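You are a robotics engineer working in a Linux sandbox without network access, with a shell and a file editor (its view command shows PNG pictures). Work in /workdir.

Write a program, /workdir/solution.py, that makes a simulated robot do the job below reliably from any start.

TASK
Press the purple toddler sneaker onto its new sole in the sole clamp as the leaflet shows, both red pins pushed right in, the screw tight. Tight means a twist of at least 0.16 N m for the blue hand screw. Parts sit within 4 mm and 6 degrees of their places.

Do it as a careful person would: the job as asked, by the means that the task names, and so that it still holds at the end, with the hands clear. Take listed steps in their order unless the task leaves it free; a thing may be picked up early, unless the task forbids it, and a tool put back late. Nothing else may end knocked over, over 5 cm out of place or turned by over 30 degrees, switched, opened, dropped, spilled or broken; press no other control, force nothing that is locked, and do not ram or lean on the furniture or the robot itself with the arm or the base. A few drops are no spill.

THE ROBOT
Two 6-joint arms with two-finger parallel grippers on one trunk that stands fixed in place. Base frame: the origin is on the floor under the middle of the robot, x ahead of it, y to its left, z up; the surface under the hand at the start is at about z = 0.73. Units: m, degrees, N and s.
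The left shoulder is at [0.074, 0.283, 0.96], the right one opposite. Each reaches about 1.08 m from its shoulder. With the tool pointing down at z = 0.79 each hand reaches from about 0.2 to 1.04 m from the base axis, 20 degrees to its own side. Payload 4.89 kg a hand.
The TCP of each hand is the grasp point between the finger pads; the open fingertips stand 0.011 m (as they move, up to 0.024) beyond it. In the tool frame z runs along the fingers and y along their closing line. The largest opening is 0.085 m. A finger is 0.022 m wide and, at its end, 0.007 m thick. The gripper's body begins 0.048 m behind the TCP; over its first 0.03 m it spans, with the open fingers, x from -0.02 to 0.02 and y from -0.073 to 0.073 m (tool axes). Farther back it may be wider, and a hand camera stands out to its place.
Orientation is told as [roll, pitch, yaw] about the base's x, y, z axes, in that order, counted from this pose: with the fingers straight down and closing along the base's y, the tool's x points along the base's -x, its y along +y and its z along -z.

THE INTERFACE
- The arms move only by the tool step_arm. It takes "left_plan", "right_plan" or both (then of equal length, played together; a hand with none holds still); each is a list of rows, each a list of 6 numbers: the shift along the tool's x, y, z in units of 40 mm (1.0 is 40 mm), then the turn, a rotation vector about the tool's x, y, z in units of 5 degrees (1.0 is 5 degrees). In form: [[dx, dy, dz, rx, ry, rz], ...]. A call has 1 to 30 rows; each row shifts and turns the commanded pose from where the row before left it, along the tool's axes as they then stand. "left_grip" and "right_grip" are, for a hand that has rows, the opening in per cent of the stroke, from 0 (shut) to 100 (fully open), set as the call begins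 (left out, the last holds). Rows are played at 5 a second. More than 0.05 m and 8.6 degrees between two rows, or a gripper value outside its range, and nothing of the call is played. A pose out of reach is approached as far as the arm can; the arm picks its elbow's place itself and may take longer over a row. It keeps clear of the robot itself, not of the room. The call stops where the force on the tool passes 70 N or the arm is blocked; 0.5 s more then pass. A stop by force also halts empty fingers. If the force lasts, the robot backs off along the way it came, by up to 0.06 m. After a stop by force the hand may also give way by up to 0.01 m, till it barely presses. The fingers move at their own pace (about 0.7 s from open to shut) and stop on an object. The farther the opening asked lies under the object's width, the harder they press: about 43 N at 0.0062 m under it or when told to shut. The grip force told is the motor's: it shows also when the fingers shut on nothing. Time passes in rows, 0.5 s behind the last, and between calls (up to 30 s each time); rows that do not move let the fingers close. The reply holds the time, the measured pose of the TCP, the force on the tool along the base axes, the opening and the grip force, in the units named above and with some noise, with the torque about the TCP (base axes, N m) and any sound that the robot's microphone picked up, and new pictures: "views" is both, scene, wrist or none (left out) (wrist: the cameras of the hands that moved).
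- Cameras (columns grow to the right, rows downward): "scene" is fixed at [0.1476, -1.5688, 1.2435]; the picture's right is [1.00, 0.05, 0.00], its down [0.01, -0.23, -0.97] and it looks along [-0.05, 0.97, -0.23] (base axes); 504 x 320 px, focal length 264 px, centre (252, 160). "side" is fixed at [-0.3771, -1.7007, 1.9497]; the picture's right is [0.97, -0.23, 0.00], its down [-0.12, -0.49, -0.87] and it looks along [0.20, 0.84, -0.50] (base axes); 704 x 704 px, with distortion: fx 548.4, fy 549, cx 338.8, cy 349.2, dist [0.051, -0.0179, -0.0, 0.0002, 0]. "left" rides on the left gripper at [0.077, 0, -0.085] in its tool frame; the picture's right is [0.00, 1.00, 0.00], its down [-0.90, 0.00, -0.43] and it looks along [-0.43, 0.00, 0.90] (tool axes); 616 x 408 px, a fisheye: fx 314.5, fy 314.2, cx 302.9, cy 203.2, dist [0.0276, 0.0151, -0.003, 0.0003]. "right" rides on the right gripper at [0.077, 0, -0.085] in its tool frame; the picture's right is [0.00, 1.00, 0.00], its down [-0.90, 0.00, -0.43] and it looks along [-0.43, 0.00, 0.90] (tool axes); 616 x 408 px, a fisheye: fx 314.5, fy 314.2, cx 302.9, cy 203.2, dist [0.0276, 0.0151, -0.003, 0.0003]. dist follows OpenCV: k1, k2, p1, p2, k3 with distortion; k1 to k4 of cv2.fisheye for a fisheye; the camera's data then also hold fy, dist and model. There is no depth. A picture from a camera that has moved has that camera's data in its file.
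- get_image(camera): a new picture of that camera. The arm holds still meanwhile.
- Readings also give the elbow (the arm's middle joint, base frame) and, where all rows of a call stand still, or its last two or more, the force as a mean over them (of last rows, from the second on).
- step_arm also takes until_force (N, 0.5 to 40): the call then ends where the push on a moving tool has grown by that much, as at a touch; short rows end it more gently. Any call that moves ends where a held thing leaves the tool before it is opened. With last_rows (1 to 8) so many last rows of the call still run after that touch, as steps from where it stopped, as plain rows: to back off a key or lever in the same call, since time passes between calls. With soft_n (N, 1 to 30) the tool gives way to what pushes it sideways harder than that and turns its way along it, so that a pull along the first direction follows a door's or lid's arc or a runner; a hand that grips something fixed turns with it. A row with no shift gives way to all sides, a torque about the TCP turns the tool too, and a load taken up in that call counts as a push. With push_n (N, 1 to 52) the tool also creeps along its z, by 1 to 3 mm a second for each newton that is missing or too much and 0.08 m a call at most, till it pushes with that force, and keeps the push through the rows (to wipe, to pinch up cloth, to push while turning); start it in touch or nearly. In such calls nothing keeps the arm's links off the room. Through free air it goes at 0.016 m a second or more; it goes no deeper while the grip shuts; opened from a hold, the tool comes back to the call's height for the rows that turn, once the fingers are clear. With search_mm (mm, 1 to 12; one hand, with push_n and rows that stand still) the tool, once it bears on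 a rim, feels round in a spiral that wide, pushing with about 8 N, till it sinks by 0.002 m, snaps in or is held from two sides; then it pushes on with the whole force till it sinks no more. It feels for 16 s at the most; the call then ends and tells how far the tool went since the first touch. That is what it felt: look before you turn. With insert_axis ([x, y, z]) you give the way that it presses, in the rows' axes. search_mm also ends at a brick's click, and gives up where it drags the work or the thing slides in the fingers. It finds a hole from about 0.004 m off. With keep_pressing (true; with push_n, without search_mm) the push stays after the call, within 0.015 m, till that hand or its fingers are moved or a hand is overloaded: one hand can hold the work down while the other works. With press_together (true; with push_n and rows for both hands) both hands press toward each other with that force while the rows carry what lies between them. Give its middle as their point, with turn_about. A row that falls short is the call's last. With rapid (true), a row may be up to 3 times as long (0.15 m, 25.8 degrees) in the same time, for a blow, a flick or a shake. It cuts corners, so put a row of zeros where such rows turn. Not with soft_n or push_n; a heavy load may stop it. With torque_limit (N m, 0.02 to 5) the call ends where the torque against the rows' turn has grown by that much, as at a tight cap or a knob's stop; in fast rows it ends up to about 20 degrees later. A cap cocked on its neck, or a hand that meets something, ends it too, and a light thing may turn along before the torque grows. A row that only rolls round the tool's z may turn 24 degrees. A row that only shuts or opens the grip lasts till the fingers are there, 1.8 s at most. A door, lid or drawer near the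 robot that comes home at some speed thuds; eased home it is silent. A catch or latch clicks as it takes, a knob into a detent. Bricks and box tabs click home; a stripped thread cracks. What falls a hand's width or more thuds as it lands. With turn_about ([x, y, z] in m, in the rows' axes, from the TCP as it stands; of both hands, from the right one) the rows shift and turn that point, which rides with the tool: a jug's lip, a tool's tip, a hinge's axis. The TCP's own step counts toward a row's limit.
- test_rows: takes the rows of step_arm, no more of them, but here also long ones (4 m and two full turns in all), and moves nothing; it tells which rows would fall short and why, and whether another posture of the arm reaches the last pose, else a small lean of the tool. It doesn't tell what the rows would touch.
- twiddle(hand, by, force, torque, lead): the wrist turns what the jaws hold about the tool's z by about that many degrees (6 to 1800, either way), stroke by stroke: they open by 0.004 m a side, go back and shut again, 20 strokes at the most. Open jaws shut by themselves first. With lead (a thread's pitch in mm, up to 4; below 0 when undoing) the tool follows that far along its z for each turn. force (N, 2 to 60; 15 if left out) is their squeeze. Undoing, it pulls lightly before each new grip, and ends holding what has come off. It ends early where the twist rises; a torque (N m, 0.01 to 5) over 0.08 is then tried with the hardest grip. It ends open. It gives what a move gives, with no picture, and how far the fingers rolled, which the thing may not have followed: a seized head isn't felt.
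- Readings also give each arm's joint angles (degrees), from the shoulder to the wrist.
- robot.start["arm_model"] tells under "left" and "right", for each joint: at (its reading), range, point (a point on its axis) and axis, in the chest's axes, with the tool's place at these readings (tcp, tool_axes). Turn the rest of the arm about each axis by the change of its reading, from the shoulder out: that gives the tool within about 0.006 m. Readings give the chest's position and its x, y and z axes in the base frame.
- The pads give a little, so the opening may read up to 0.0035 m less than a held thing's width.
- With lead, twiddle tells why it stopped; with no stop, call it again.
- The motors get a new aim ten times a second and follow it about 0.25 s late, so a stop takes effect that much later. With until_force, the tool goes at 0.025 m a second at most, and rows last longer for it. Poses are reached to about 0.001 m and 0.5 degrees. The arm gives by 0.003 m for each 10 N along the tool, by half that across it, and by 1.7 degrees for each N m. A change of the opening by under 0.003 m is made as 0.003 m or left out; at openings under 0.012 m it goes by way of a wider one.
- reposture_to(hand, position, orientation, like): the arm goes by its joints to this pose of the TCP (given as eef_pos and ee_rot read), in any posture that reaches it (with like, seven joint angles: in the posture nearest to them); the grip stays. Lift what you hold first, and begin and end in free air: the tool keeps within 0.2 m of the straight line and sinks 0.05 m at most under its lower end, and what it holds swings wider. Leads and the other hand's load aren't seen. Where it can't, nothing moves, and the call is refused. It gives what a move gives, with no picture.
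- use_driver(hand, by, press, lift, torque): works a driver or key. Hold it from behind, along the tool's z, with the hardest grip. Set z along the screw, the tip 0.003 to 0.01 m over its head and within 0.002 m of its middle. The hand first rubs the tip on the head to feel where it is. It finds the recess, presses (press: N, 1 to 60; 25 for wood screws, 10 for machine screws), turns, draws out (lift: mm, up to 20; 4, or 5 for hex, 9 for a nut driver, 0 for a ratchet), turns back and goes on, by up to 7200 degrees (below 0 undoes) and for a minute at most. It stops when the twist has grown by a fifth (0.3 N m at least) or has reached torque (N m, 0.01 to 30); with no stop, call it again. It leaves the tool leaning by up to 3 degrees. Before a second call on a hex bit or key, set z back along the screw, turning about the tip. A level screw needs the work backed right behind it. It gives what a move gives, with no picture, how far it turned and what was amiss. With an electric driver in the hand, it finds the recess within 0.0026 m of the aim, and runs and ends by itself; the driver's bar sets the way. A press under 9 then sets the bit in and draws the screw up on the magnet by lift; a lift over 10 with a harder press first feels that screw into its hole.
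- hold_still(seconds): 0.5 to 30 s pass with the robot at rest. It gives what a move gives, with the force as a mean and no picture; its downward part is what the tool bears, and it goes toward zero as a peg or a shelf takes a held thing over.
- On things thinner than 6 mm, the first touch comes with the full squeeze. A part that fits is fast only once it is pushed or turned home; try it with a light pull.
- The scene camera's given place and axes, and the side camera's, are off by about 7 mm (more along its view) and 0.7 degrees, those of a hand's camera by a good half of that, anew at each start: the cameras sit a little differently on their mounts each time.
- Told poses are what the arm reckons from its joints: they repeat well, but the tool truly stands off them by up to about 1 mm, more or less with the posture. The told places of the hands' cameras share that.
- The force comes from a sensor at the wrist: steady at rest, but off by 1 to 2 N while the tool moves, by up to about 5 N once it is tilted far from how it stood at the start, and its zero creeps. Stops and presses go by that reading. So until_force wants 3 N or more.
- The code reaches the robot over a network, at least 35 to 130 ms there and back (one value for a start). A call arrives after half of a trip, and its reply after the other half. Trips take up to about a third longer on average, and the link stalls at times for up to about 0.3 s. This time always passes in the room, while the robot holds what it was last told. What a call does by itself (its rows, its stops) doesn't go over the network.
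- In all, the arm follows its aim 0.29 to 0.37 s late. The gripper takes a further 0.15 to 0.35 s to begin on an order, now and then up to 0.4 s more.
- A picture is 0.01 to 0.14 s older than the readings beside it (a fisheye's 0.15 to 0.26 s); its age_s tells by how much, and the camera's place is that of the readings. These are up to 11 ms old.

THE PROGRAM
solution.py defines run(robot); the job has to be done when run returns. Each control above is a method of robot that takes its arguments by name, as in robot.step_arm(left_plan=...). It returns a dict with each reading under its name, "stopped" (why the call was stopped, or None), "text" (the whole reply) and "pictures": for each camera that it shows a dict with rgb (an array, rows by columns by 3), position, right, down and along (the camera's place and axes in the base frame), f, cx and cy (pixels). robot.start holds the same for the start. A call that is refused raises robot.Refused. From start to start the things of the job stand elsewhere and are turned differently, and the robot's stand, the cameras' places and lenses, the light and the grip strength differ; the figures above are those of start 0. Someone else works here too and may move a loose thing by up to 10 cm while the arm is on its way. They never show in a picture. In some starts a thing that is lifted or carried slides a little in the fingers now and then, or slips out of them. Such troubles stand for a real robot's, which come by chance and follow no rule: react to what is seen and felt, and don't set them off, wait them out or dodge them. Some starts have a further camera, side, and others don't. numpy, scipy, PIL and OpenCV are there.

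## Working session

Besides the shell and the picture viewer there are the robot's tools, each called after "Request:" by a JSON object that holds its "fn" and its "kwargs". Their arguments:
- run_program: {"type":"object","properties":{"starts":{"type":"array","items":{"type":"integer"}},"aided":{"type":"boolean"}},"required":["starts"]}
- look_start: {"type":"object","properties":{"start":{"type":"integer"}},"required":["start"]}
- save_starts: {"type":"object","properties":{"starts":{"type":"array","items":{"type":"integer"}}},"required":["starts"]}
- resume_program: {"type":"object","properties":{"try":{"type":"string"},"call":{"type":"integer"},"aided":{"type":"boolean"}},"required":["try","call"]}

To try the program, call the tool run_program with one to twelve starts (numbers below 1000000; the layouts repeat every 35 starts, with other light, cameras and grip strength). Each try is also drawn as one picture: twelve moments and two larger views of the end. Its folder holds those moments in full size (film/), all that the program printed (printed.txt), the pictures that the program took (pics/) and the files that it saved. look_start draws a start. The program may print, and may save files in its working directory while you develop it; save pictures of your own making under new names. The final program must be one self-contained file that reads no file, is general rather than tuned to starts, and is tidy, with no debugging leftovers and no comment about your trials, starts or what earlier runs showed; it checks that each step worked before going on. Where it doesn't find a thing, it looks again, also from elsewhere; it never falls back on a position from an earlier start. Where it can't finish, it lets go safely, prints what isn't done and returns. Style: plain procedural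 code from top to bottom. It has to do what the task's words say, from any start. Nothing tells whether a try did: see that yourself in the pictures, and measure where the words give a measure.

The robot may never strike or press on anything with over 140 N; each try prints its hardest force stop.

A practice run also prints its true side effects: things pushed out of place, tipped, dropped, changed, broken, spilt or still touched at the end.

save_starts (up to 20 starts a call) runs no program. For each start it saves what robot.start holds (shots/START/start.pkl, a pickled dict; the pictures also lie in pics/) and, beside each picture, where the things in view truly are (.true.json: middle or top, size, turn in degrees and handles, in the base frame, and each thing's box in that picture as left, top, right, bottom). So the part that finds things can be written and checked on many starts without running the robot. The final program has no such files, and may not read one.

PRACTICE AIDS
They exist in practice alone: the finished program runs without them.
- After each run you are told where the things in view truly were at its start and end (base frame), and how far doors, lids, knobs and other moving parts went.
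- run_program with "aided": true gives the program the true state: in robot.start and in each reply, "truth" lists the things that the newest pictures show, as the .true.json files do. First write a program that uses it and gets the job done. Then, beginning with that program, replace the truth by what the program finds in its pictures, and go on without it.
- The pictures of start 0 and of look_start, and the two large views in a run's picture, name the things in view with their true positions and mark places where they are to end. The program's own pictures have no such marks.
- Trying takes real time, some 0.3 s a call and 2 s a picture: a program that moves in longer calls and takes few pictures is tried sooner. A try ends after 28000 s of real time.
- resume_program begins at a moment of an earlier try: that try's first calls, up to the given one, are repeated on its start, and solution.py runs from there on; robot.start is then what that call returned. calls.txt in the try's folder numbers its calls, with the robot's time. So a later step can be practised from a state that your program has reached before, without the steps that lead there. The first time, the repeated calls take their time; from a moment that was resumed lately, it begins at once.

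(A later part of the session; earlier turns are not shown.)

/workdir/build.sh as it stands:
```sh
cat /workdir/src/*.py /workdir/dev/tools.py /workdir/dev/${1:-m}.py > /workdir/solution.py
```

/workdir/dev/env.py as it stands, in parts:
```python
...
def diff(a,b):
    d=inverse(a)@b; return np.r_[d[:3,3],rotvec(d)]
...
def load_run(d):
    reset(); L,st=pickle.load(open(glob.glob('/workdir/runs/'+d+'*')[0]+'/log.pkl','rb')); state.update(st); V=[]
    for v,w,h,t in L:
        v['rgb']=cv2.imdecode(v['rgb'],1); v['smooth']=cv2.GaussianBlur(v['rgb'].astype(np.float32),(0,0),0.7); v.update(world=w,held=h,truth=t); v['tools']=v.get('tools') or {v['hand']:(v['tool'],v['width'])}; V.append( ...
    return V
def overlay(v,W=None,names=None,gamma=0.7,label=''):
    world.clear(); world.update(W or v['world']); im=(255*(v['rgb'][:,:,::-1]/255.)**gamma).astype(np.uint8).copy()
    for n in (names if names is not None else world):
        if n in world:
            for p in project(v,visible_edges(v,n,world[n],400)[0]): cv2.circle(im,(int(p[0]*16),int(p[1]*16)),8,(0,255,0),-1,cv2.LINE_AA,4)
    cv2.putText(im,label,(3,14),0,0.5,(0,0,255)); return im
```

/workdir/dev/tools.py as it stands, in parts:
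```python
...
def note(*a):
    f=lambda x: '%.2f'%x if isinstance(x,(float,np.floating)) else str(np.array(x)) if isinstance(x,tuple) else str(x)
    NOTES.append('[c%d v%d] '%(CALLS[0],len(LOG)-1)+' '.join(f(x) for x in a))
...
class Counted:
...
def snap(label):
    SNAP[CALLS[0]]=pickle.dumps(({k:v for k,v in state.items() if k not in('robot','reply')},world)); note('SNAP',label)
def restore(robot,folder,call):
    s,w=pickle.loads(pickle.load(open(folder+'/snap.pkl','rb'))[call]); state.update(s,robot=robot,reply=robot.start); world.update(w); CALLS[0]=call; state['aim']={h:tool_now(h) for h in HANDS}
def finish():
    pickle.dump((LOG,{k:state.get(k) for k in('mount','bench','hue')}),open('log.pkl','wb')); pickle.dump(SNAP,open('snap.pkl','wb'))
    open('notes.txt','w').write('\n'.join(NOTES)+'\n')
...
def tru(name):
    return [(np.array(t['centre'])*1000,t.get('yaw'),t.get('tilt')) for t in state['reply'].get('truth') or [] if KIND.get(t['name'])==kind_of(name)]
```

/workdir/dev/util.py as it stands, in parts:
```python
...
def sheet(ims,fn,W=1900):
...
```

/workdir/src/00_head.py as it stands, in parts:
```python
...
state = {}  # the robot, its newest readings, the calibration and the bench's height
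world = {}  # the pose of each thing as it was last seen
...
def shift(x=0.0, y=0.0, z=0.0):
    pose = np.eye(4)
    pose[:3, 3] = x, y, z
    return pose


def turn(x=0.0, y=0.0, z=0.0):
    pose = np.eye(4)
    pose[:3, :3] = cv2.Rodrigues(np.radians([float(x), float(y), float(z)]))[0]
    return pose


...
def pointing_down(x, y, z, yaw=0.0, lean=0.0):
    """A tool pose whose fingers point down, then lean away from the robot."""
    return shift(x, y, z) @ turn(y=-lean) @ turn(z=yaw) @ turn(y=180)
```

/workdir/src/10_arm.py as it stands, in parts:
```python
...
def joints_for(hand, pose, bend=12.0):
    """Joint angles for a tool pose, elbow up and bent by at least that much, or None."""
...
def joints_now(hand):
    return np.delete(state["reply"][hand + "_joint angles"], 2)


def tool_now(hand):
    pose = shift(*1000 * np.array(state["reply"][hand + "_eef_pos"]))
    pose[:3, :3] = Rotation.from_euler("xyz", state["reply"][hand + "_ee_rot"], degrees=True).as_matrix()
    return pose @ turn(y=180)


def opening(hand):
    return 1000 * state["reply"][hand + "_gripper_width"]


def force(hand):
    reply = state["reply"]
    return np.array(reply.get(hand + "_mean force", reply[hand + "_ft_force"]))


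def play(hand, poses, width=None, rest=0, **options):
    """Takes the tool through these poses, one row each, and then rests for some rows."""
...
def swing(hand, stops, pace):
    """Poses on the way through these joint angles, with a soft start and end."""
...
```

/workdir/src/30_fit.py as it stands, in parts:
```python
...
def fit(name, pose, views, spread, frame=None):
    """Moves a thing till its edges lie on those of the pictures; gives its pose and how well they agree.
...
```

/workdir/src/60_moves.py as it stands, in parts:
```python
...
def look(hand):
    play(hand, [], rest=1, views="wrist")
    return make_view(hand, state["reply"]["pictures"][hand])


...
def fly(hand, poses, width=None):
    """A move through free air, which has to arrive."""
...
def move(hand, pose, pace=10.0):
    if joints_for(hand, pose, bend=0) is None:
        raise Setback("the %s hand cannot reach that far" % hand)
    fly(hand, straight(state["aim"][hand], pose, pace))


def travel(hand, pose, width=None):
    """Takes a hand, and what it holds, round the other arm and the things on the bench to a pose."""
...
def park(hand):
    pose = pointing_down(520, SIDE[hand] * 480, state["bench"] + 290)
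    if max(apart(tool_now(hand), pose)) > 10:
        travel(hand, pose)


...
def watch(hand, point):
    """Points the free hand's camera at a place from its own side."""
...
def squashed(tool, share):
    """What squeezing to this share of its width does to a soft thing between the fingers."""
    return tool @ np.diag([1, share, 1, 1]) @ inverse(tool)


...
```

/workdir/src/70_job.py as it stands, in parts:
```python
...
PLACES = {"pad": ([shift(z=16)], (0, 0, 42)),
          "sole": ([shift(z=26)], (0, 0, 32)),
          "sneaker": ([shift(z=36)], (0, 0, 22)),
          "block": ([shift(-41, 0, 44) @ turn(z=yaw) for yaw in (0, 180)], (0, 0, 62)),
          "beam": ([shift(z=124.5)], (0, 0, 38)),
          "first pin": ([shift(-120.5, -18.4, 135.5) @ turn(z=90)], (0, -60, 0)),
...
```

```bash
cd /workdir && cat > dev/see.py <<'E'
# see.py run names idx...
exec(open('/workdir/dev/env.py').read())
V=load_run(sys.argv[1]); names=[n for n in sys.argv[2].split(',') if n]; ims=[]
for i in map(int,sys.argv[3:]):
    j=i+1
    if j<len(V)-1 and V[i]['hand']=='left' and V[j]['hand']=='right' and np.allclose(V[i]['tools']['right'][0],V[j]['tools']['right'][0],atol=1): j+=1
    n=V[min(j,len(V)-1)]; W=dict(n['world']); L=n['held']
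    if V[i]['held']:
        L=L or V[i]['held']; T=V[i]['tools'][L['hand']][0]; W[L['name']]=squashed(T,L['share'])@T@L['pose']
    ims.append(overlay(V[i],W,names,label=str(i)))
sheet(ims,'/workdir/v/a.png')
E
python dev/see.py 015 "sole,sneaker,block,second pin" 25 29 34 35 38 39 48 80 81
cat > dev/m2.py <<'E'
def run(robot):
    robot=Counted(robot)
    restore(robot,'/workdir/runs/015_start3',239)
    try:
        goals,way=PLACES['screw']
        hand='left'; park('right')
        p=(world['clamp']@goals[0])[:3,3]
        yaw=np.degrees(np.arctan2(world['screw'][1,0],world['screw'][0,0])); yaw=(yaw+15)%180-15; note(yaw)
        travel(hand,pointing_down(*p+[0,0,50],yaw,10),72)
        move(hand,pointing_down(*p+[0,0,-4],yaw,0.5),5); note(joints_now(hand))
        watch('right',p)
        snap('down')
        tz=lambda: state['reply'][hand+'_ft_torque'][2]
        for k in range(16):
            v=look('right'); world['screw'],a=fit('screw',world['screw'],[v],(0.5,0.5,3,1,1,6)); note('stroke',k,a,diff(world['clamp'],world['screw']),tru('screw'),force(hand),tz())
            play(hand,[],40,rest=7); note(opening(hand),force(hand),tz())
            if opening(hand)<45: break
            T=tool_now(hand); st=None
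            for j in range(3):
                A=state['aim'][hand]
                st=play(hand,[A@shift(z=0.5*i/8)@turn(z=7.5*i) for i in range(1,9)],rest=2,torque_limit=0.2)
                note(' ',st,diff(T,tool_now(hand))[[2,5]],force(hand),tz())
                if st: break
            if st: break
            play(hand,[],72,rest=4)
            p[2]=world['screw'][2,3]-1.5
            fly(hand,swing(hand,[joints_now(hand),joints_for(hand,pointing_down(*p+[0,0,-4],yaw,0.5),5)],20))
        snap('end')
    except Exception as e:
        import traceback; note(traceback.format_exc())
    finish()
E
sh build.sh m2
```

```text
(no output)
```

View /workdir/v/a.png

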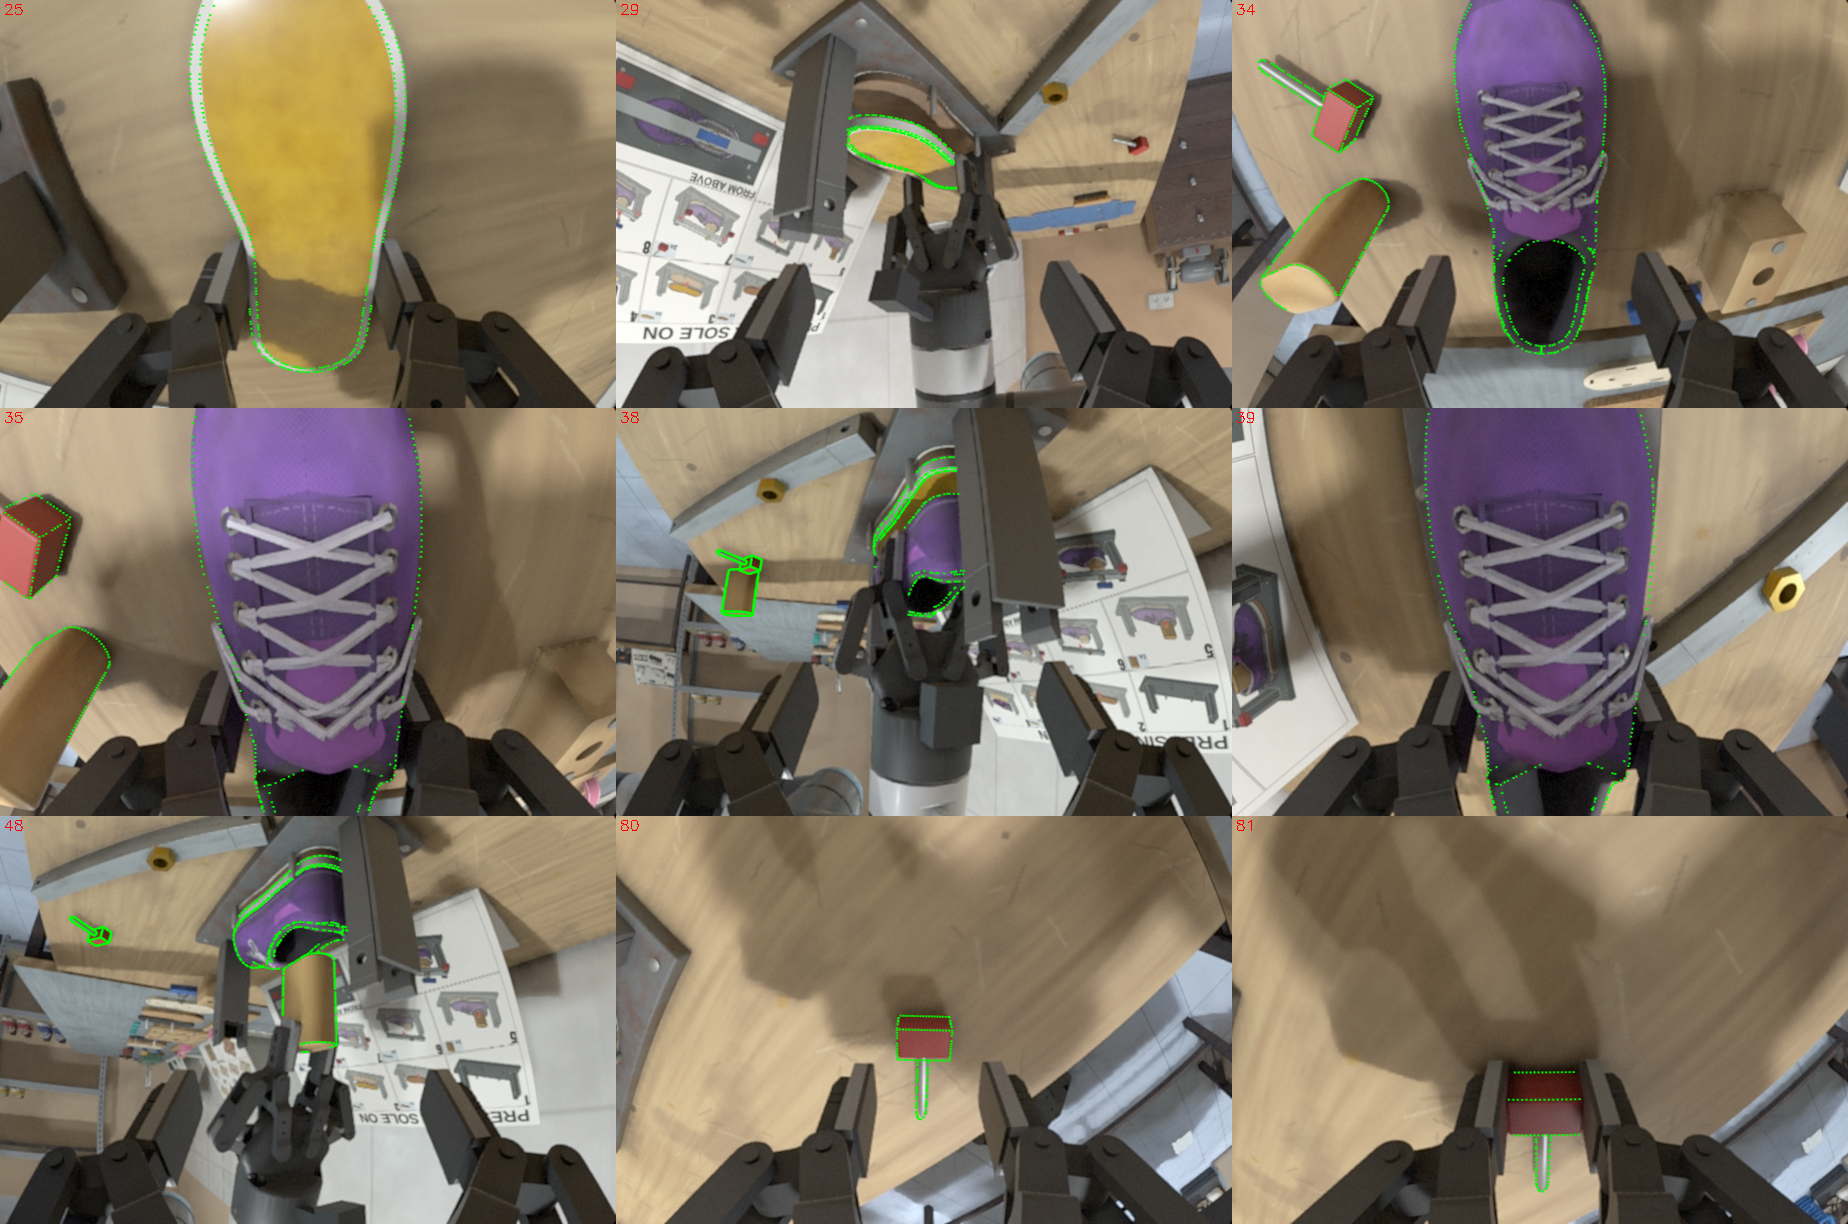

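Request:
{"fn": "resume_program", "kwargs": {"try": "015_start3", "call": 239, "aided": true}}

```text
start 3: the program ran to its end; ended at 721 s after 66 calls; force stops 0; side effects: sp screw is still touched; picture: runs/016_start3/film.png
truly, at the start (base frame, m): shaped foam pad middle [0.744, 0.345, 0.735], turned -176.0 degrees; small white sole middle [0.885, 0.213, 0.735], turned 170.0 degrees; purple toddler sneaker middle [0.767, -0.262, 0.758], turned 86.0 degrees; wooden pressing block middle [0.656, -0.277, 0.765], turned -164.0 degrees; cross beam middle [0.701, -0.034, 0.745], turned -137.0 degrees; red lock pin middle [0.662, 0.188, 0.739], turned -140.0 degrees; red lock pin middle [0.662, -0.205, 0.739], turned 45.0 degrees; blue hand screw middle [0.854, -0.412, 0.742], turned -169.0 degrees; small polishing brush middle [0.74, 0.465, 0.741], turned 0.0 degrees; left cream footbed middle [0.875, -0.51, 0.734], turned 0.0 degrees; blue kit box right front ear middle [0.702, 0.581, 0.731], turned to -0.0 degrees (shut 90.0, open 0.0)
truly, at the end (base frame, m): shaped foam pad middle [0.86, -0.02, 0.751], turned -91.0 degrees; small white sole middle [0.86, -0.02, 0.761], turned -90.0 degrees; purple toddler sneaker middle [0.861, -0.02, 0.794], turned -92.0 degrees; wooden pressing block middle [0.861, 0.02, 0.809], turned 90.0 degrees; cross beam middle [0.86, -0.02, 0.869], turned -90.0 degrees; red lock pin middle [0.855, 0.1, 0.865], turned -90.0 degrees; red lock pin middle [0.856, -0.14, 0.865], turned -90.0 degrees; blue hand screw middle [0.86, 0.021, 0.881], turned 66.0 degrees; press leaflet middle [1.093, -0.098, 0.863], turned -95.0 degrees
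truly, parts that move: blue kit box right front ear turns from 90 (shut) to 0 (open) degrees: -0 at the start, -0 to -0 on the way, -0 at the end; blue kit box inner wall turns from 90 (shut) to 0 (open) degrees: 0 at the start, 0 to 0 on the way, 0 at the end; blue kit box wall top turns from 90 (shut) to 0 (open) degrees: -0 at the start, -0 to -0 on the way, -0 at the end; blue kit box front wall turns from 90 (shut) to 0 (open) degrees: -0 at the start, -0 to -0 on the way, -0 at the end; blue kit box right side turns from 90 (shut) to 0 (open) degrees: 0 at the start, 0 to 0 on the way, 0 at the end; blue kit box right back ear turns from 90 (shut) to 0 (open) degrees: 0 at the start, 0 to 0 on the way, 0 at the end; blue kit box right lid wing turns from 90 (shut) to 0 (open) degrees: 0 at the start, 0 to 0 on the way, 0 at the end
```

```bash
cd /workdir; cat runs/016*/notes.txt
```

```text
[c240 v-1] -0.73
[c242 v-1] [18.  67.4 16.9 84.9 90.3 17.3]
[c243 v-1] SNAP down
[c244 v0] stroke 0 0.32 [-40.81   0.65 196.71   0.71   0.36 -92.54] [(array([861.,  20., 897.]), 88.0, 0)] [-0.18  1.01 -0.82] -0.03
[c245 v0] 55.60 [-0.16  0.64 -0.35] -0.02
[c246 v0]   None [ 0.3 59.9] [-0.58  0.92  1.74] -0.02
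[c247 v0]   None [  0.79 120.2 ] [-0.71  0.82  2.11] 0.02
[c248 v0]   None [   1.6 -179.8] [-1.03  1.49  2.8 ] -0.01
[c251 v1] stroke 1 0.38 [-40.76   0.67 195.3    0.56   0.33 -90.8 ] [(array([861.,  21., 895.]), -92.0, 0)] [ 0.09  0.29 -0.2 ] -0.01
[c252 v1] 56.00 [0.26 0.66 0.21] 0.01
[c253 v1]   None [ 0.6 60.1] [-0.98  2.15 -0.26] -0.03
[c254 v1]   None [  1.5 120. ] [-0.15  1.32 -0.04] -0.04
[c255 v1]   None [  1.99 179.8 ] [ 0.12  0.85 -0.75] -0.03
[c259 v2] stroke 2 0.36 [-40.7    0.73 193.01   0.45   0.28 -90.51] [(array([860.,  21., 893.]), 89.0, 0)] [-0.42  0.99 -0.74] -0.01
[c260 v2] 55.60 [-0.19  0.84 -0.32] 0.00
[c261 v2]   None [ 0.59 60.09] [-1.83  1.16 -0.3 ] 0.01
[c262 v2]   None [  1.18 120.2 ] [-2.91  0.59  0.54] 0.02
[c263 v2]   None [  1.78 179.9 ] [-1.8   0.32 -0.19] -0.03
[c266 v3] stroke 3 0.37 [-40.69   0.68 191.51   0.26   0.25 -89.28] [(array([861.,  22., 891.]), -91.0, 0)] [-0.9   1.25 -0.24] -0.01
[c267 v3] 55.60 [-0.87  1.39  0.02] -0.02
[c268 v3]   None [ 0.7 59.7] [-0.61  1.44  1.49] -0.03
[c269 v3]   None [  1.39 120.1 ] [-2.29  0.93  3.28] 0.04
[c270 v3]   None [  2.29 180.  ] [-2.41  0.79  2.41] 0.03
[c273 v4] stroke 4 0.37 [-40.63   0.69 189.16   0.17   0.26 -89.75] [(array([861.,  21., 889.]), 89.0, 0)] [-0.27  1.26 -0.28] -0.02
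[c274 v4] 55.60 [-0.41 -0.46  0.27] -0.03
[c275 v4]   None [ 0.6 59.8] [-0.17 -2.12  1.86] 0.02
[c276 v4]   None [  1.39 120.  ] [-3.81 -1.98  2.51] 0.04
[c277 v4]   None [  2.08 180.  ] [-5.54 -0.6   2.7 ] 0.04
[c280 v5] stroke 5 0.38 [-40.61   0.65 187.46   0.07   0.3  -89.47] [(array([861.,  22., 887.]), -91.0, 0)] [-0.91  0.92 -0.83] 0.01
[c281 v5] 55.60 [-0.8   0.2  -0.49] 0.01
[c282 v5]   None [ 0.8 59.9] [-1.22 -1.82 -0.38] 0.03
[c283 v5]   None [  1.59 120.2 ] [-2.58 -1.56  2.37] -0.04
[c284 v5]   None [   1.89 -179.9 ] [-2.32 -2.27  2.5 ] 0.03
[c288 v6] stroke 6 0.37 [-40.55   0.66 185.36  -0.06   0.27 -89.68] [(array([861.,  22., 885.]), 89.0, 0)] [-0.77  0.63 -0.44] -0.01
[c289 v6] 55.60 [-0.35  1.68  0.06] -0.01
[c290 v6]   None [ 0.6  59.99] [-1.46  1.84 -0.7 ] -0.04
[c291 v6]   None [  0.8 120.1] [-2.15  1.34 -0.24] -0.03
[c292 v6]   None [   1.69 -179.8 ] [-1.54  2.06  2.03] 0.02
[c295 v7] stroke 7 0.35 [-40.42   0.82 183.08  -0.16   0.18 -89.97] [(array([861.,  20., 883.]), -91.0, 0)] [-0.4   1.13  0.15] 0.00
[c296 v7] 55.60 [-0.08  1.48  0.22] 0.01
[c297 v7]   None [ 0.6 59.9] [-1.85  1.89 -0.53] -0.01
[c298 v7]   None [  1.3 120.2] [-1.11  1.59  2.18] 0.03
[c299 v7]   None [  2.  179.9] [-0.29  1.1   2.66] 0.01
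[c303 v8] stroke 8 0.38 [-40.33   0.92 181.02  -0.21   0.12 -90.35] [(array([861.,  20., 881.]), 89.0, 0)] [-1.16  0.93 -0.52] -0.02
[c304 v8] 55.60 [-1.31  1.27 -0.33] 0.00
[c305 v8]   stopped in row 5 (left hand): the torque grew by the amount asked; the commanded pose is now the measured one [ 0.2 23.7] [-1.7  1.6 -0.6] -0.26
[c305 v8] SNAP end
```

```bash
cd /workdir && cat > dev/m2.py <<'E'
def run(robot):
    robot=Counted(robot)
    restore(robot,'/workdir/runs/016_start3',305); CALLS[0]=295
    try:
        hand='left'
        tz=lambda: state['reply'][hand+'_ft_torque'][2]
        note(tz(),tool_now(hand)[:3,3])
        play(hand,[],40,rest=7); T=tool_now(hand)
        A=state['aim'][hand]
        play(hand,[A@shift(z=7.5*i/90)@turn(z=7.5*i) for i in range(1,21)],rest=2); note(tz())
        for k in range(40):
            st=play(hand,[state['aim'][hand]@turn(z=2.5)],rest=2)
            note(150+2.5*(k+1),st,diff(T,tool_now(hand))[[2,5]],force(hand),tz(),opening(hand))
            if abs(tz())>0.5: break
        play(hand,[],72,rest=5); look(hand); note(tz(),diff(T,tool_now(hand))[[2,5]],tru('screw'))
        snap('end')
    except Exception as e:
        import traceback; note(traceback.format_exc())
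    finish()
E
sh build.sh m2
```

```text
(no output)
```

Request:
{"fn": "resume_program", "kwargs": {"try": "016_start3", "call": 295, "aided": true}}

```text
start 3: the program ran to its end; ended at 761 s after 44 calls; force stops 0; side effects: none; picture: runs/017_start3/film.png
truly, at the start (base frame, m): shaped foam pad middle [0.744, 0.345, 0.735], turned -176.0 degrees; small white sole middle [0.885, 0.213, 0.735], turned 170.0 degrees; purple toddler sneaker middle [0.767, -0.262, 0.758], turned 86.0 degrees; wooden pressing block middle [0.656, -0.277, 0.765], turned -164.0 degrees; cross beam middle [0.701, -0.034, 0.745], turned -137.0 degrees; red lock pin middle [0.662, 0.188, 0.739], turned -140.0 degrees; red lock pin middle [0.662, -0.205, 0.739], turned 45.0 degrees; blue hand screw middle [0.854, -0.412, 0.742], turned -169.0 degrees; small polishing brush middle [0.74, 0.465, 0.741], turned 0.0 degrees; left cream footbed middle [0.875, -0.51, 0.734], turned 0.0 degrees; blue kit box right front ear middle [0.702, 0.581, 0.731], turned to -0.0 degrees (shut 90.0, open 0.0)
truly, at the end (base frame, m): shaped foam pad middle [0.86, -0.02, 0.751], turned -91.0 degrees; small white sole middle [0.86, -0.02, 0.761], turned -90.0 degrees; purple toddler sneaker middle [0.861, -0.02, 0.794], turned -92.0 degrees; wooden pressing block middle [0.861, 0.02, 0.809], turned 90.0 degrees; cross beam middle [0.86, -0.021, 0.869], turned -90.0 degrees; red lock pin middle [0.856, 0.099, 0.864], turned -90.0 degrees; red lock pin middle [0.856, -0.141, 0.865], turned -90.0 degrees; blue hand screw middle [0.861, 0.02, 0.881], turned 74.0 degrees; press leaflet middle [1.093, -0.098, 0.863], turned -95.0 degrees
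truly, parts that move: blue kit box right front ear turns from 90 (shut) to 0 (open) degrees: -0 at the start, -0 to -0 on the way, -0 at the end
```

```bash
cd /workdir; cat runs/017*/notes.txt
```

```text
[c295 v-1] 0.00 [860.3  19.7 908.7]
[c297 v-1] 0.01
[c298 v-1] 152.50 None [  1.7 152.4] [0.03 1.29 2.44] 0.02 55.60
[c299 v-1] 155.00 None [  1.7 155.2] [-0.5   0.81  2.3 ] 0.04 55.60
[c300 v-1] 157.50 None [  1.8 157.4] [0.01 1.02 0.39] 0.01 55.60
[c301 v-1] 160.00 None [  1.8 159.9] [-0.49  0.71  0.1 ] 0.01 55.60
[c302 v-1] 162.50 None [  1.8 162.6] [-0.49  0.66 -0.41] 0.06 55.60
[c303 v-1] 165.00 None [  1.9 165.1] [-0.3   0.84 -0.19] 0.03 55.60
[c304 v-1] 167.50 None [  1.9 167.5] [-0.33  0.75 -0.1 ] 0.05 55.60
[c305 v-1] 170.00 None [  1.8 170. ] [-0.37  0.93 -0.02] 0.03 55.60
[c306 v-1] 172.50 None [  1.9 172.4] [ 0.01  1.24 -0.33] 0.02 55.60
[c307 v-1] 175.00 None [  1.9 175.1] [-0.34  0.99 -0.49] 0.02 55.60
[c308 v-1] 177.50 None [  1.9 177.7] [-0.41  1.62 -0.35] 0.01 55.60
[c309 v-1] 180.00 None [  2.  179.9] [-0.68  0.97 -0.03] 0.02 55.60
[c310 v-1] 182.50 None [   2.  -177.5] [ 0.12  0.94 -0.44] 0.02 55.60
[c311 v-1] 185.00 None [   2.  -174.9] [-0.72  0.96 -0.39] 0.02 55.60
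[c312 v-1] 187.50 None [   2.1 -172.3] [-0.31  1.09 -0.51] 0.07 55.60
[c313 v-1] 190.00 None [   2.1 -170. ] [-0.3   1.41 -0.09] 0.09 55.60
[c314 v-1] 192.50 None [   2.1 -167.6] [-0.95  1.69 -0.14] 0.11 55.60
[c315 v-1] 195.00 None [   2.2 -167.5] [-1.32  4.73 -0.05] 0.01 55.60
[c316 v-1] 197.50 None [   2.3 -167.5] [-0.83  7.11  0.02] -0.01 55.60
[c317 v-1] 200.00 None [   2.4 -167.2] [-0.84  8.91  0.2 ] 0.13 55.60
[c318 v-1] 202.50 None [   2.5 -167.1] [-0.31  9.28 -0.21] 0.10 55.60
[c319 v-1] 205.00 None [   2.29 -167.  ] [-1.04 12.17  0.02] 0.04 55.60
[c320 v-1] 207.50 None [   2.29 -167.1 ] [-1.08 14.07  0.63] -0.10 55.60
[c321 v-1] 210.00 None [   1.49 -166.9 ] [-0.71 16.96  0.77] 0.09 55.60
[c322 v-1] 212.50 None [   1.39 -166.9 ] [-1.04 19.59  1.58] 0.09 55.60
[c323 v-1] 215.00 None [   1.49 -166.89] [-0.98 21.72  1.43] 0.00 55.60
[c324 v-1] 217.50 None [   1.59 -166.69] [ 1.52 22.79  0.88] 0.07 55.60
[c325 v-1] 220.00 None [   1.59 -166.69] [ 1.67 24.63  0.05] 0.07 55.60
[c326 v-1] 222.50 None [   1.59 -166.59] [ 0.44 28.19 -0.46] 0.06 55.60
[c327 v-1] 225.00 None [   1.59 -166.59] [ 0.73 28.39 -0.48] 0.08 55.60
[c328 v-1] 227.50 None [   1.69 -166.69] [ 0.18 30.84 -0.5 ] 0.07 56.00
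[c329 v-1] 230.00 None [   1.79 -166.28] [-0.92 33.69 -0.48] 0.13 56.00
[c330 v-1] 232.50 None [   1.79 -166.28] [-0.85 35.75 -0.18] 0.12 56.00
[c331 v-1] 235.00 None [   1.89 -166.28] [-1.08 37.92  0.09] 0.12 56.00
[c332 v-1] 237.50 None [   2.2  -166.17] [ 0.86 39.9  -0.49] 0.06 56.00
[c333 v-1] 240.00 None [   2.3  -166.26] [ 0.48 42.24 -0.29] 0.06 56.00
[c334 v-1] 242.50 None [   2.4  -166.05] [-0.29 45.09 -0.42] 0.13 56.00
[c335 v-1] 245.00 None [   2.5  -166.05] [-0.36 47.37 -0.32] 0.10 56.00
[c336 v-1] 247.50 None [   2.5  -166.04] [-1.04 49.7  -0.52] 0.11 55.60
[c337 v-1] 250.00 None [   2.7  -165.73] [-2.04 52.37 -0.71] 0.08 56.00
[c339 v0] 0.00 [   3.61 -165.66] [(array([861.,  20., 881.]), 74.0, 0)]
[c339 v0] SNAP end
```

```bash
cd /workdir && cat > dev/m2.py <<'E'
def run(robot):
    robot=Counted(robot)
    restore(robot,'/workdir/runs/016_start3',305); CALLS[0]=295
    try:
        hand='left'
        tz=lambda: state['reply'][hand+'_ft_torque'][2]
        note(tz(),tool_now(hand)[:3,3])
        play(hand,[],40,rest=7)
        A=state['aim'][hand]
        play(hand,[A@shift(z=7.5*i/90)@turn(z=7.5*i) for i in range(1,25)],rest=2); note(tz())
        play(hand,[],72,rest=5)
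        play(hand,[A@shift(z=2)@turn(z=180-20*i) for i in range(1,10)],rest=2); note(tz())
        play(hand,[],40,rest=7); T=tool_now(hand); top=0
        for k in range(34):
            st=play(hand,[state['aim'][hand]@shift(z=5/90)@turn(z=5)],rest=1)
            note(5*(k+1),st,diff(T,tool_now(hand))[[2,5]],force(hand),tz(),opening(hand)); top=max(top,tz())
            if abs(tz())>1.6 or tz()<top-0.2: break
        play(hand,[],72,rest=5); look(hand); note(tz(),diff(T,tool_now(hand))[[2,5]],tru('screw'))
        snap('end')
    except Exception as e:
        import traceback; note(traceback.format_exc())
    finish()
E
sh build.sh m2
```

```text
(no output)
```

Request:
{"fn": "resume_program", "kwargs": {"try": "016_start3", "call": 295, "aided": true}}

```text
start 3: the program ran to its end; ended at 725 s after 16 calls; force stops 0; side effects: none; picture: runs/018_start3/film.png
truly, at the start (base frame, m): shaped foam pad middle [0.744, 0.345, 0.735], turned -176.0 degrees; small white sole middle [0.885, 0.213, 0.735], turned 170.0 degrees; purple toddler sneaker middle [0.767, -0.262, 0.758], turned 86.0 degrees; wooden pressing block middle [0.656, -0.277, 0.765], turned -164.0 degrees; cross beam middle [0.701, -0.034, 0.745], turned -137.0 degrees; red lock pin middle [0.662, 0.188, 0.739], turned -140.0 degrees; red lock pin middle [0.662, -0.205, 0.739], turned 45.0 degrees; blue hand screw middle [0.854, -0.412, 0.742], turned -169.0 degrees; small polishing brush middle [0.74, 0.465, 0.741], turned 0.0 degrees; left cream footbed middle [0.875, -0.51, 0.734], turned 0.0 degrees; blue kit box right front ear middle [0.702, 0.581, 0.731], turned to -0.0 degrees (shut 90.0, open 0.0)
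truly, at the end (base frame, m): shaped foam pad middle [0.86, -0.02, 0.751], turned -91.0 degrees; small white sole middle [0.86, -0.02, 0.761], turned -90.0 degrees; purple toddler sneaker middle [0.861, -0.02, 0.794], turned -92.0 degrees; wooden pressing block middle [0.861, 0.02, 0.809], turned 90.0 degrees; cross beam middle [0.86, -0.021, 0.869], turned -90.0 degrees; red lock pin middle [0.856, 0.099, 0.865], turned -90.0 degrees; red lock pin middle [0.855, -0.141, 0.865], turned -90.0 degrees; blue hand screw middle [0.86, 0.02, 0.881], turned 55.0 degrees; press leaflet middle [1.093, -0.098, 0.863], turned -95.0 degrees
truly, parts that move: blue kit box right front ear turns from 90 (shut) to 0 (open) degrees: -0 at the start, -0 to -0 on the way, -0 at the end
```

```bash
cd /workdir; cat runs/018*/notes.txt
```

```text
[c295 v-1] 0.00 [860.3  19.7 908.7]
[c297 v-1] 0.02
[c299 v-1] 0.00
[c301 v-1] 5 None [0.1 4.9] [-0.7  0.7 -0.4] -0.02 55.60
[c302 v-1] 10 None [0.1 9.9] [-0.7  0.5 -1. ] 0.09 55.60
[c303 v-1] 15 None [ 0.2 14.9] [-1.5  0.8 -0.3] 0.14 55.60
[c304 v-1] 20 None [ 0.3 19.8] [-1.3  1.3 -0.2] 0.17 55.60
[c305 v-1] 25 None [ 0.3 24.6] [-1.7  1.4 -0.6] 0.23 55.60
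[c306 v-1] 30 None [ 0.4 29.6] [-1.2  1.4 -0.5] 0.29 55.60
[c307 v-1] 35 None [ 0.4 34. ] [-0.6  0.6 -1. ] 0.54 55.60
[c308 v-1] 40 None [ 0.6 38.5] [-1.4  1.3 -0.5] 0.84 56.40
[c309 v-1] 45 None [ 0.69 43.8 ] [-1.   0.8 -0.3] 0.61 57.20
[c311 v0] 0.01 [ 0.69 44.8 ] [(array([860.,  20., 881.]), 55.0, 0)]
[c311 v0] SNAP end
```

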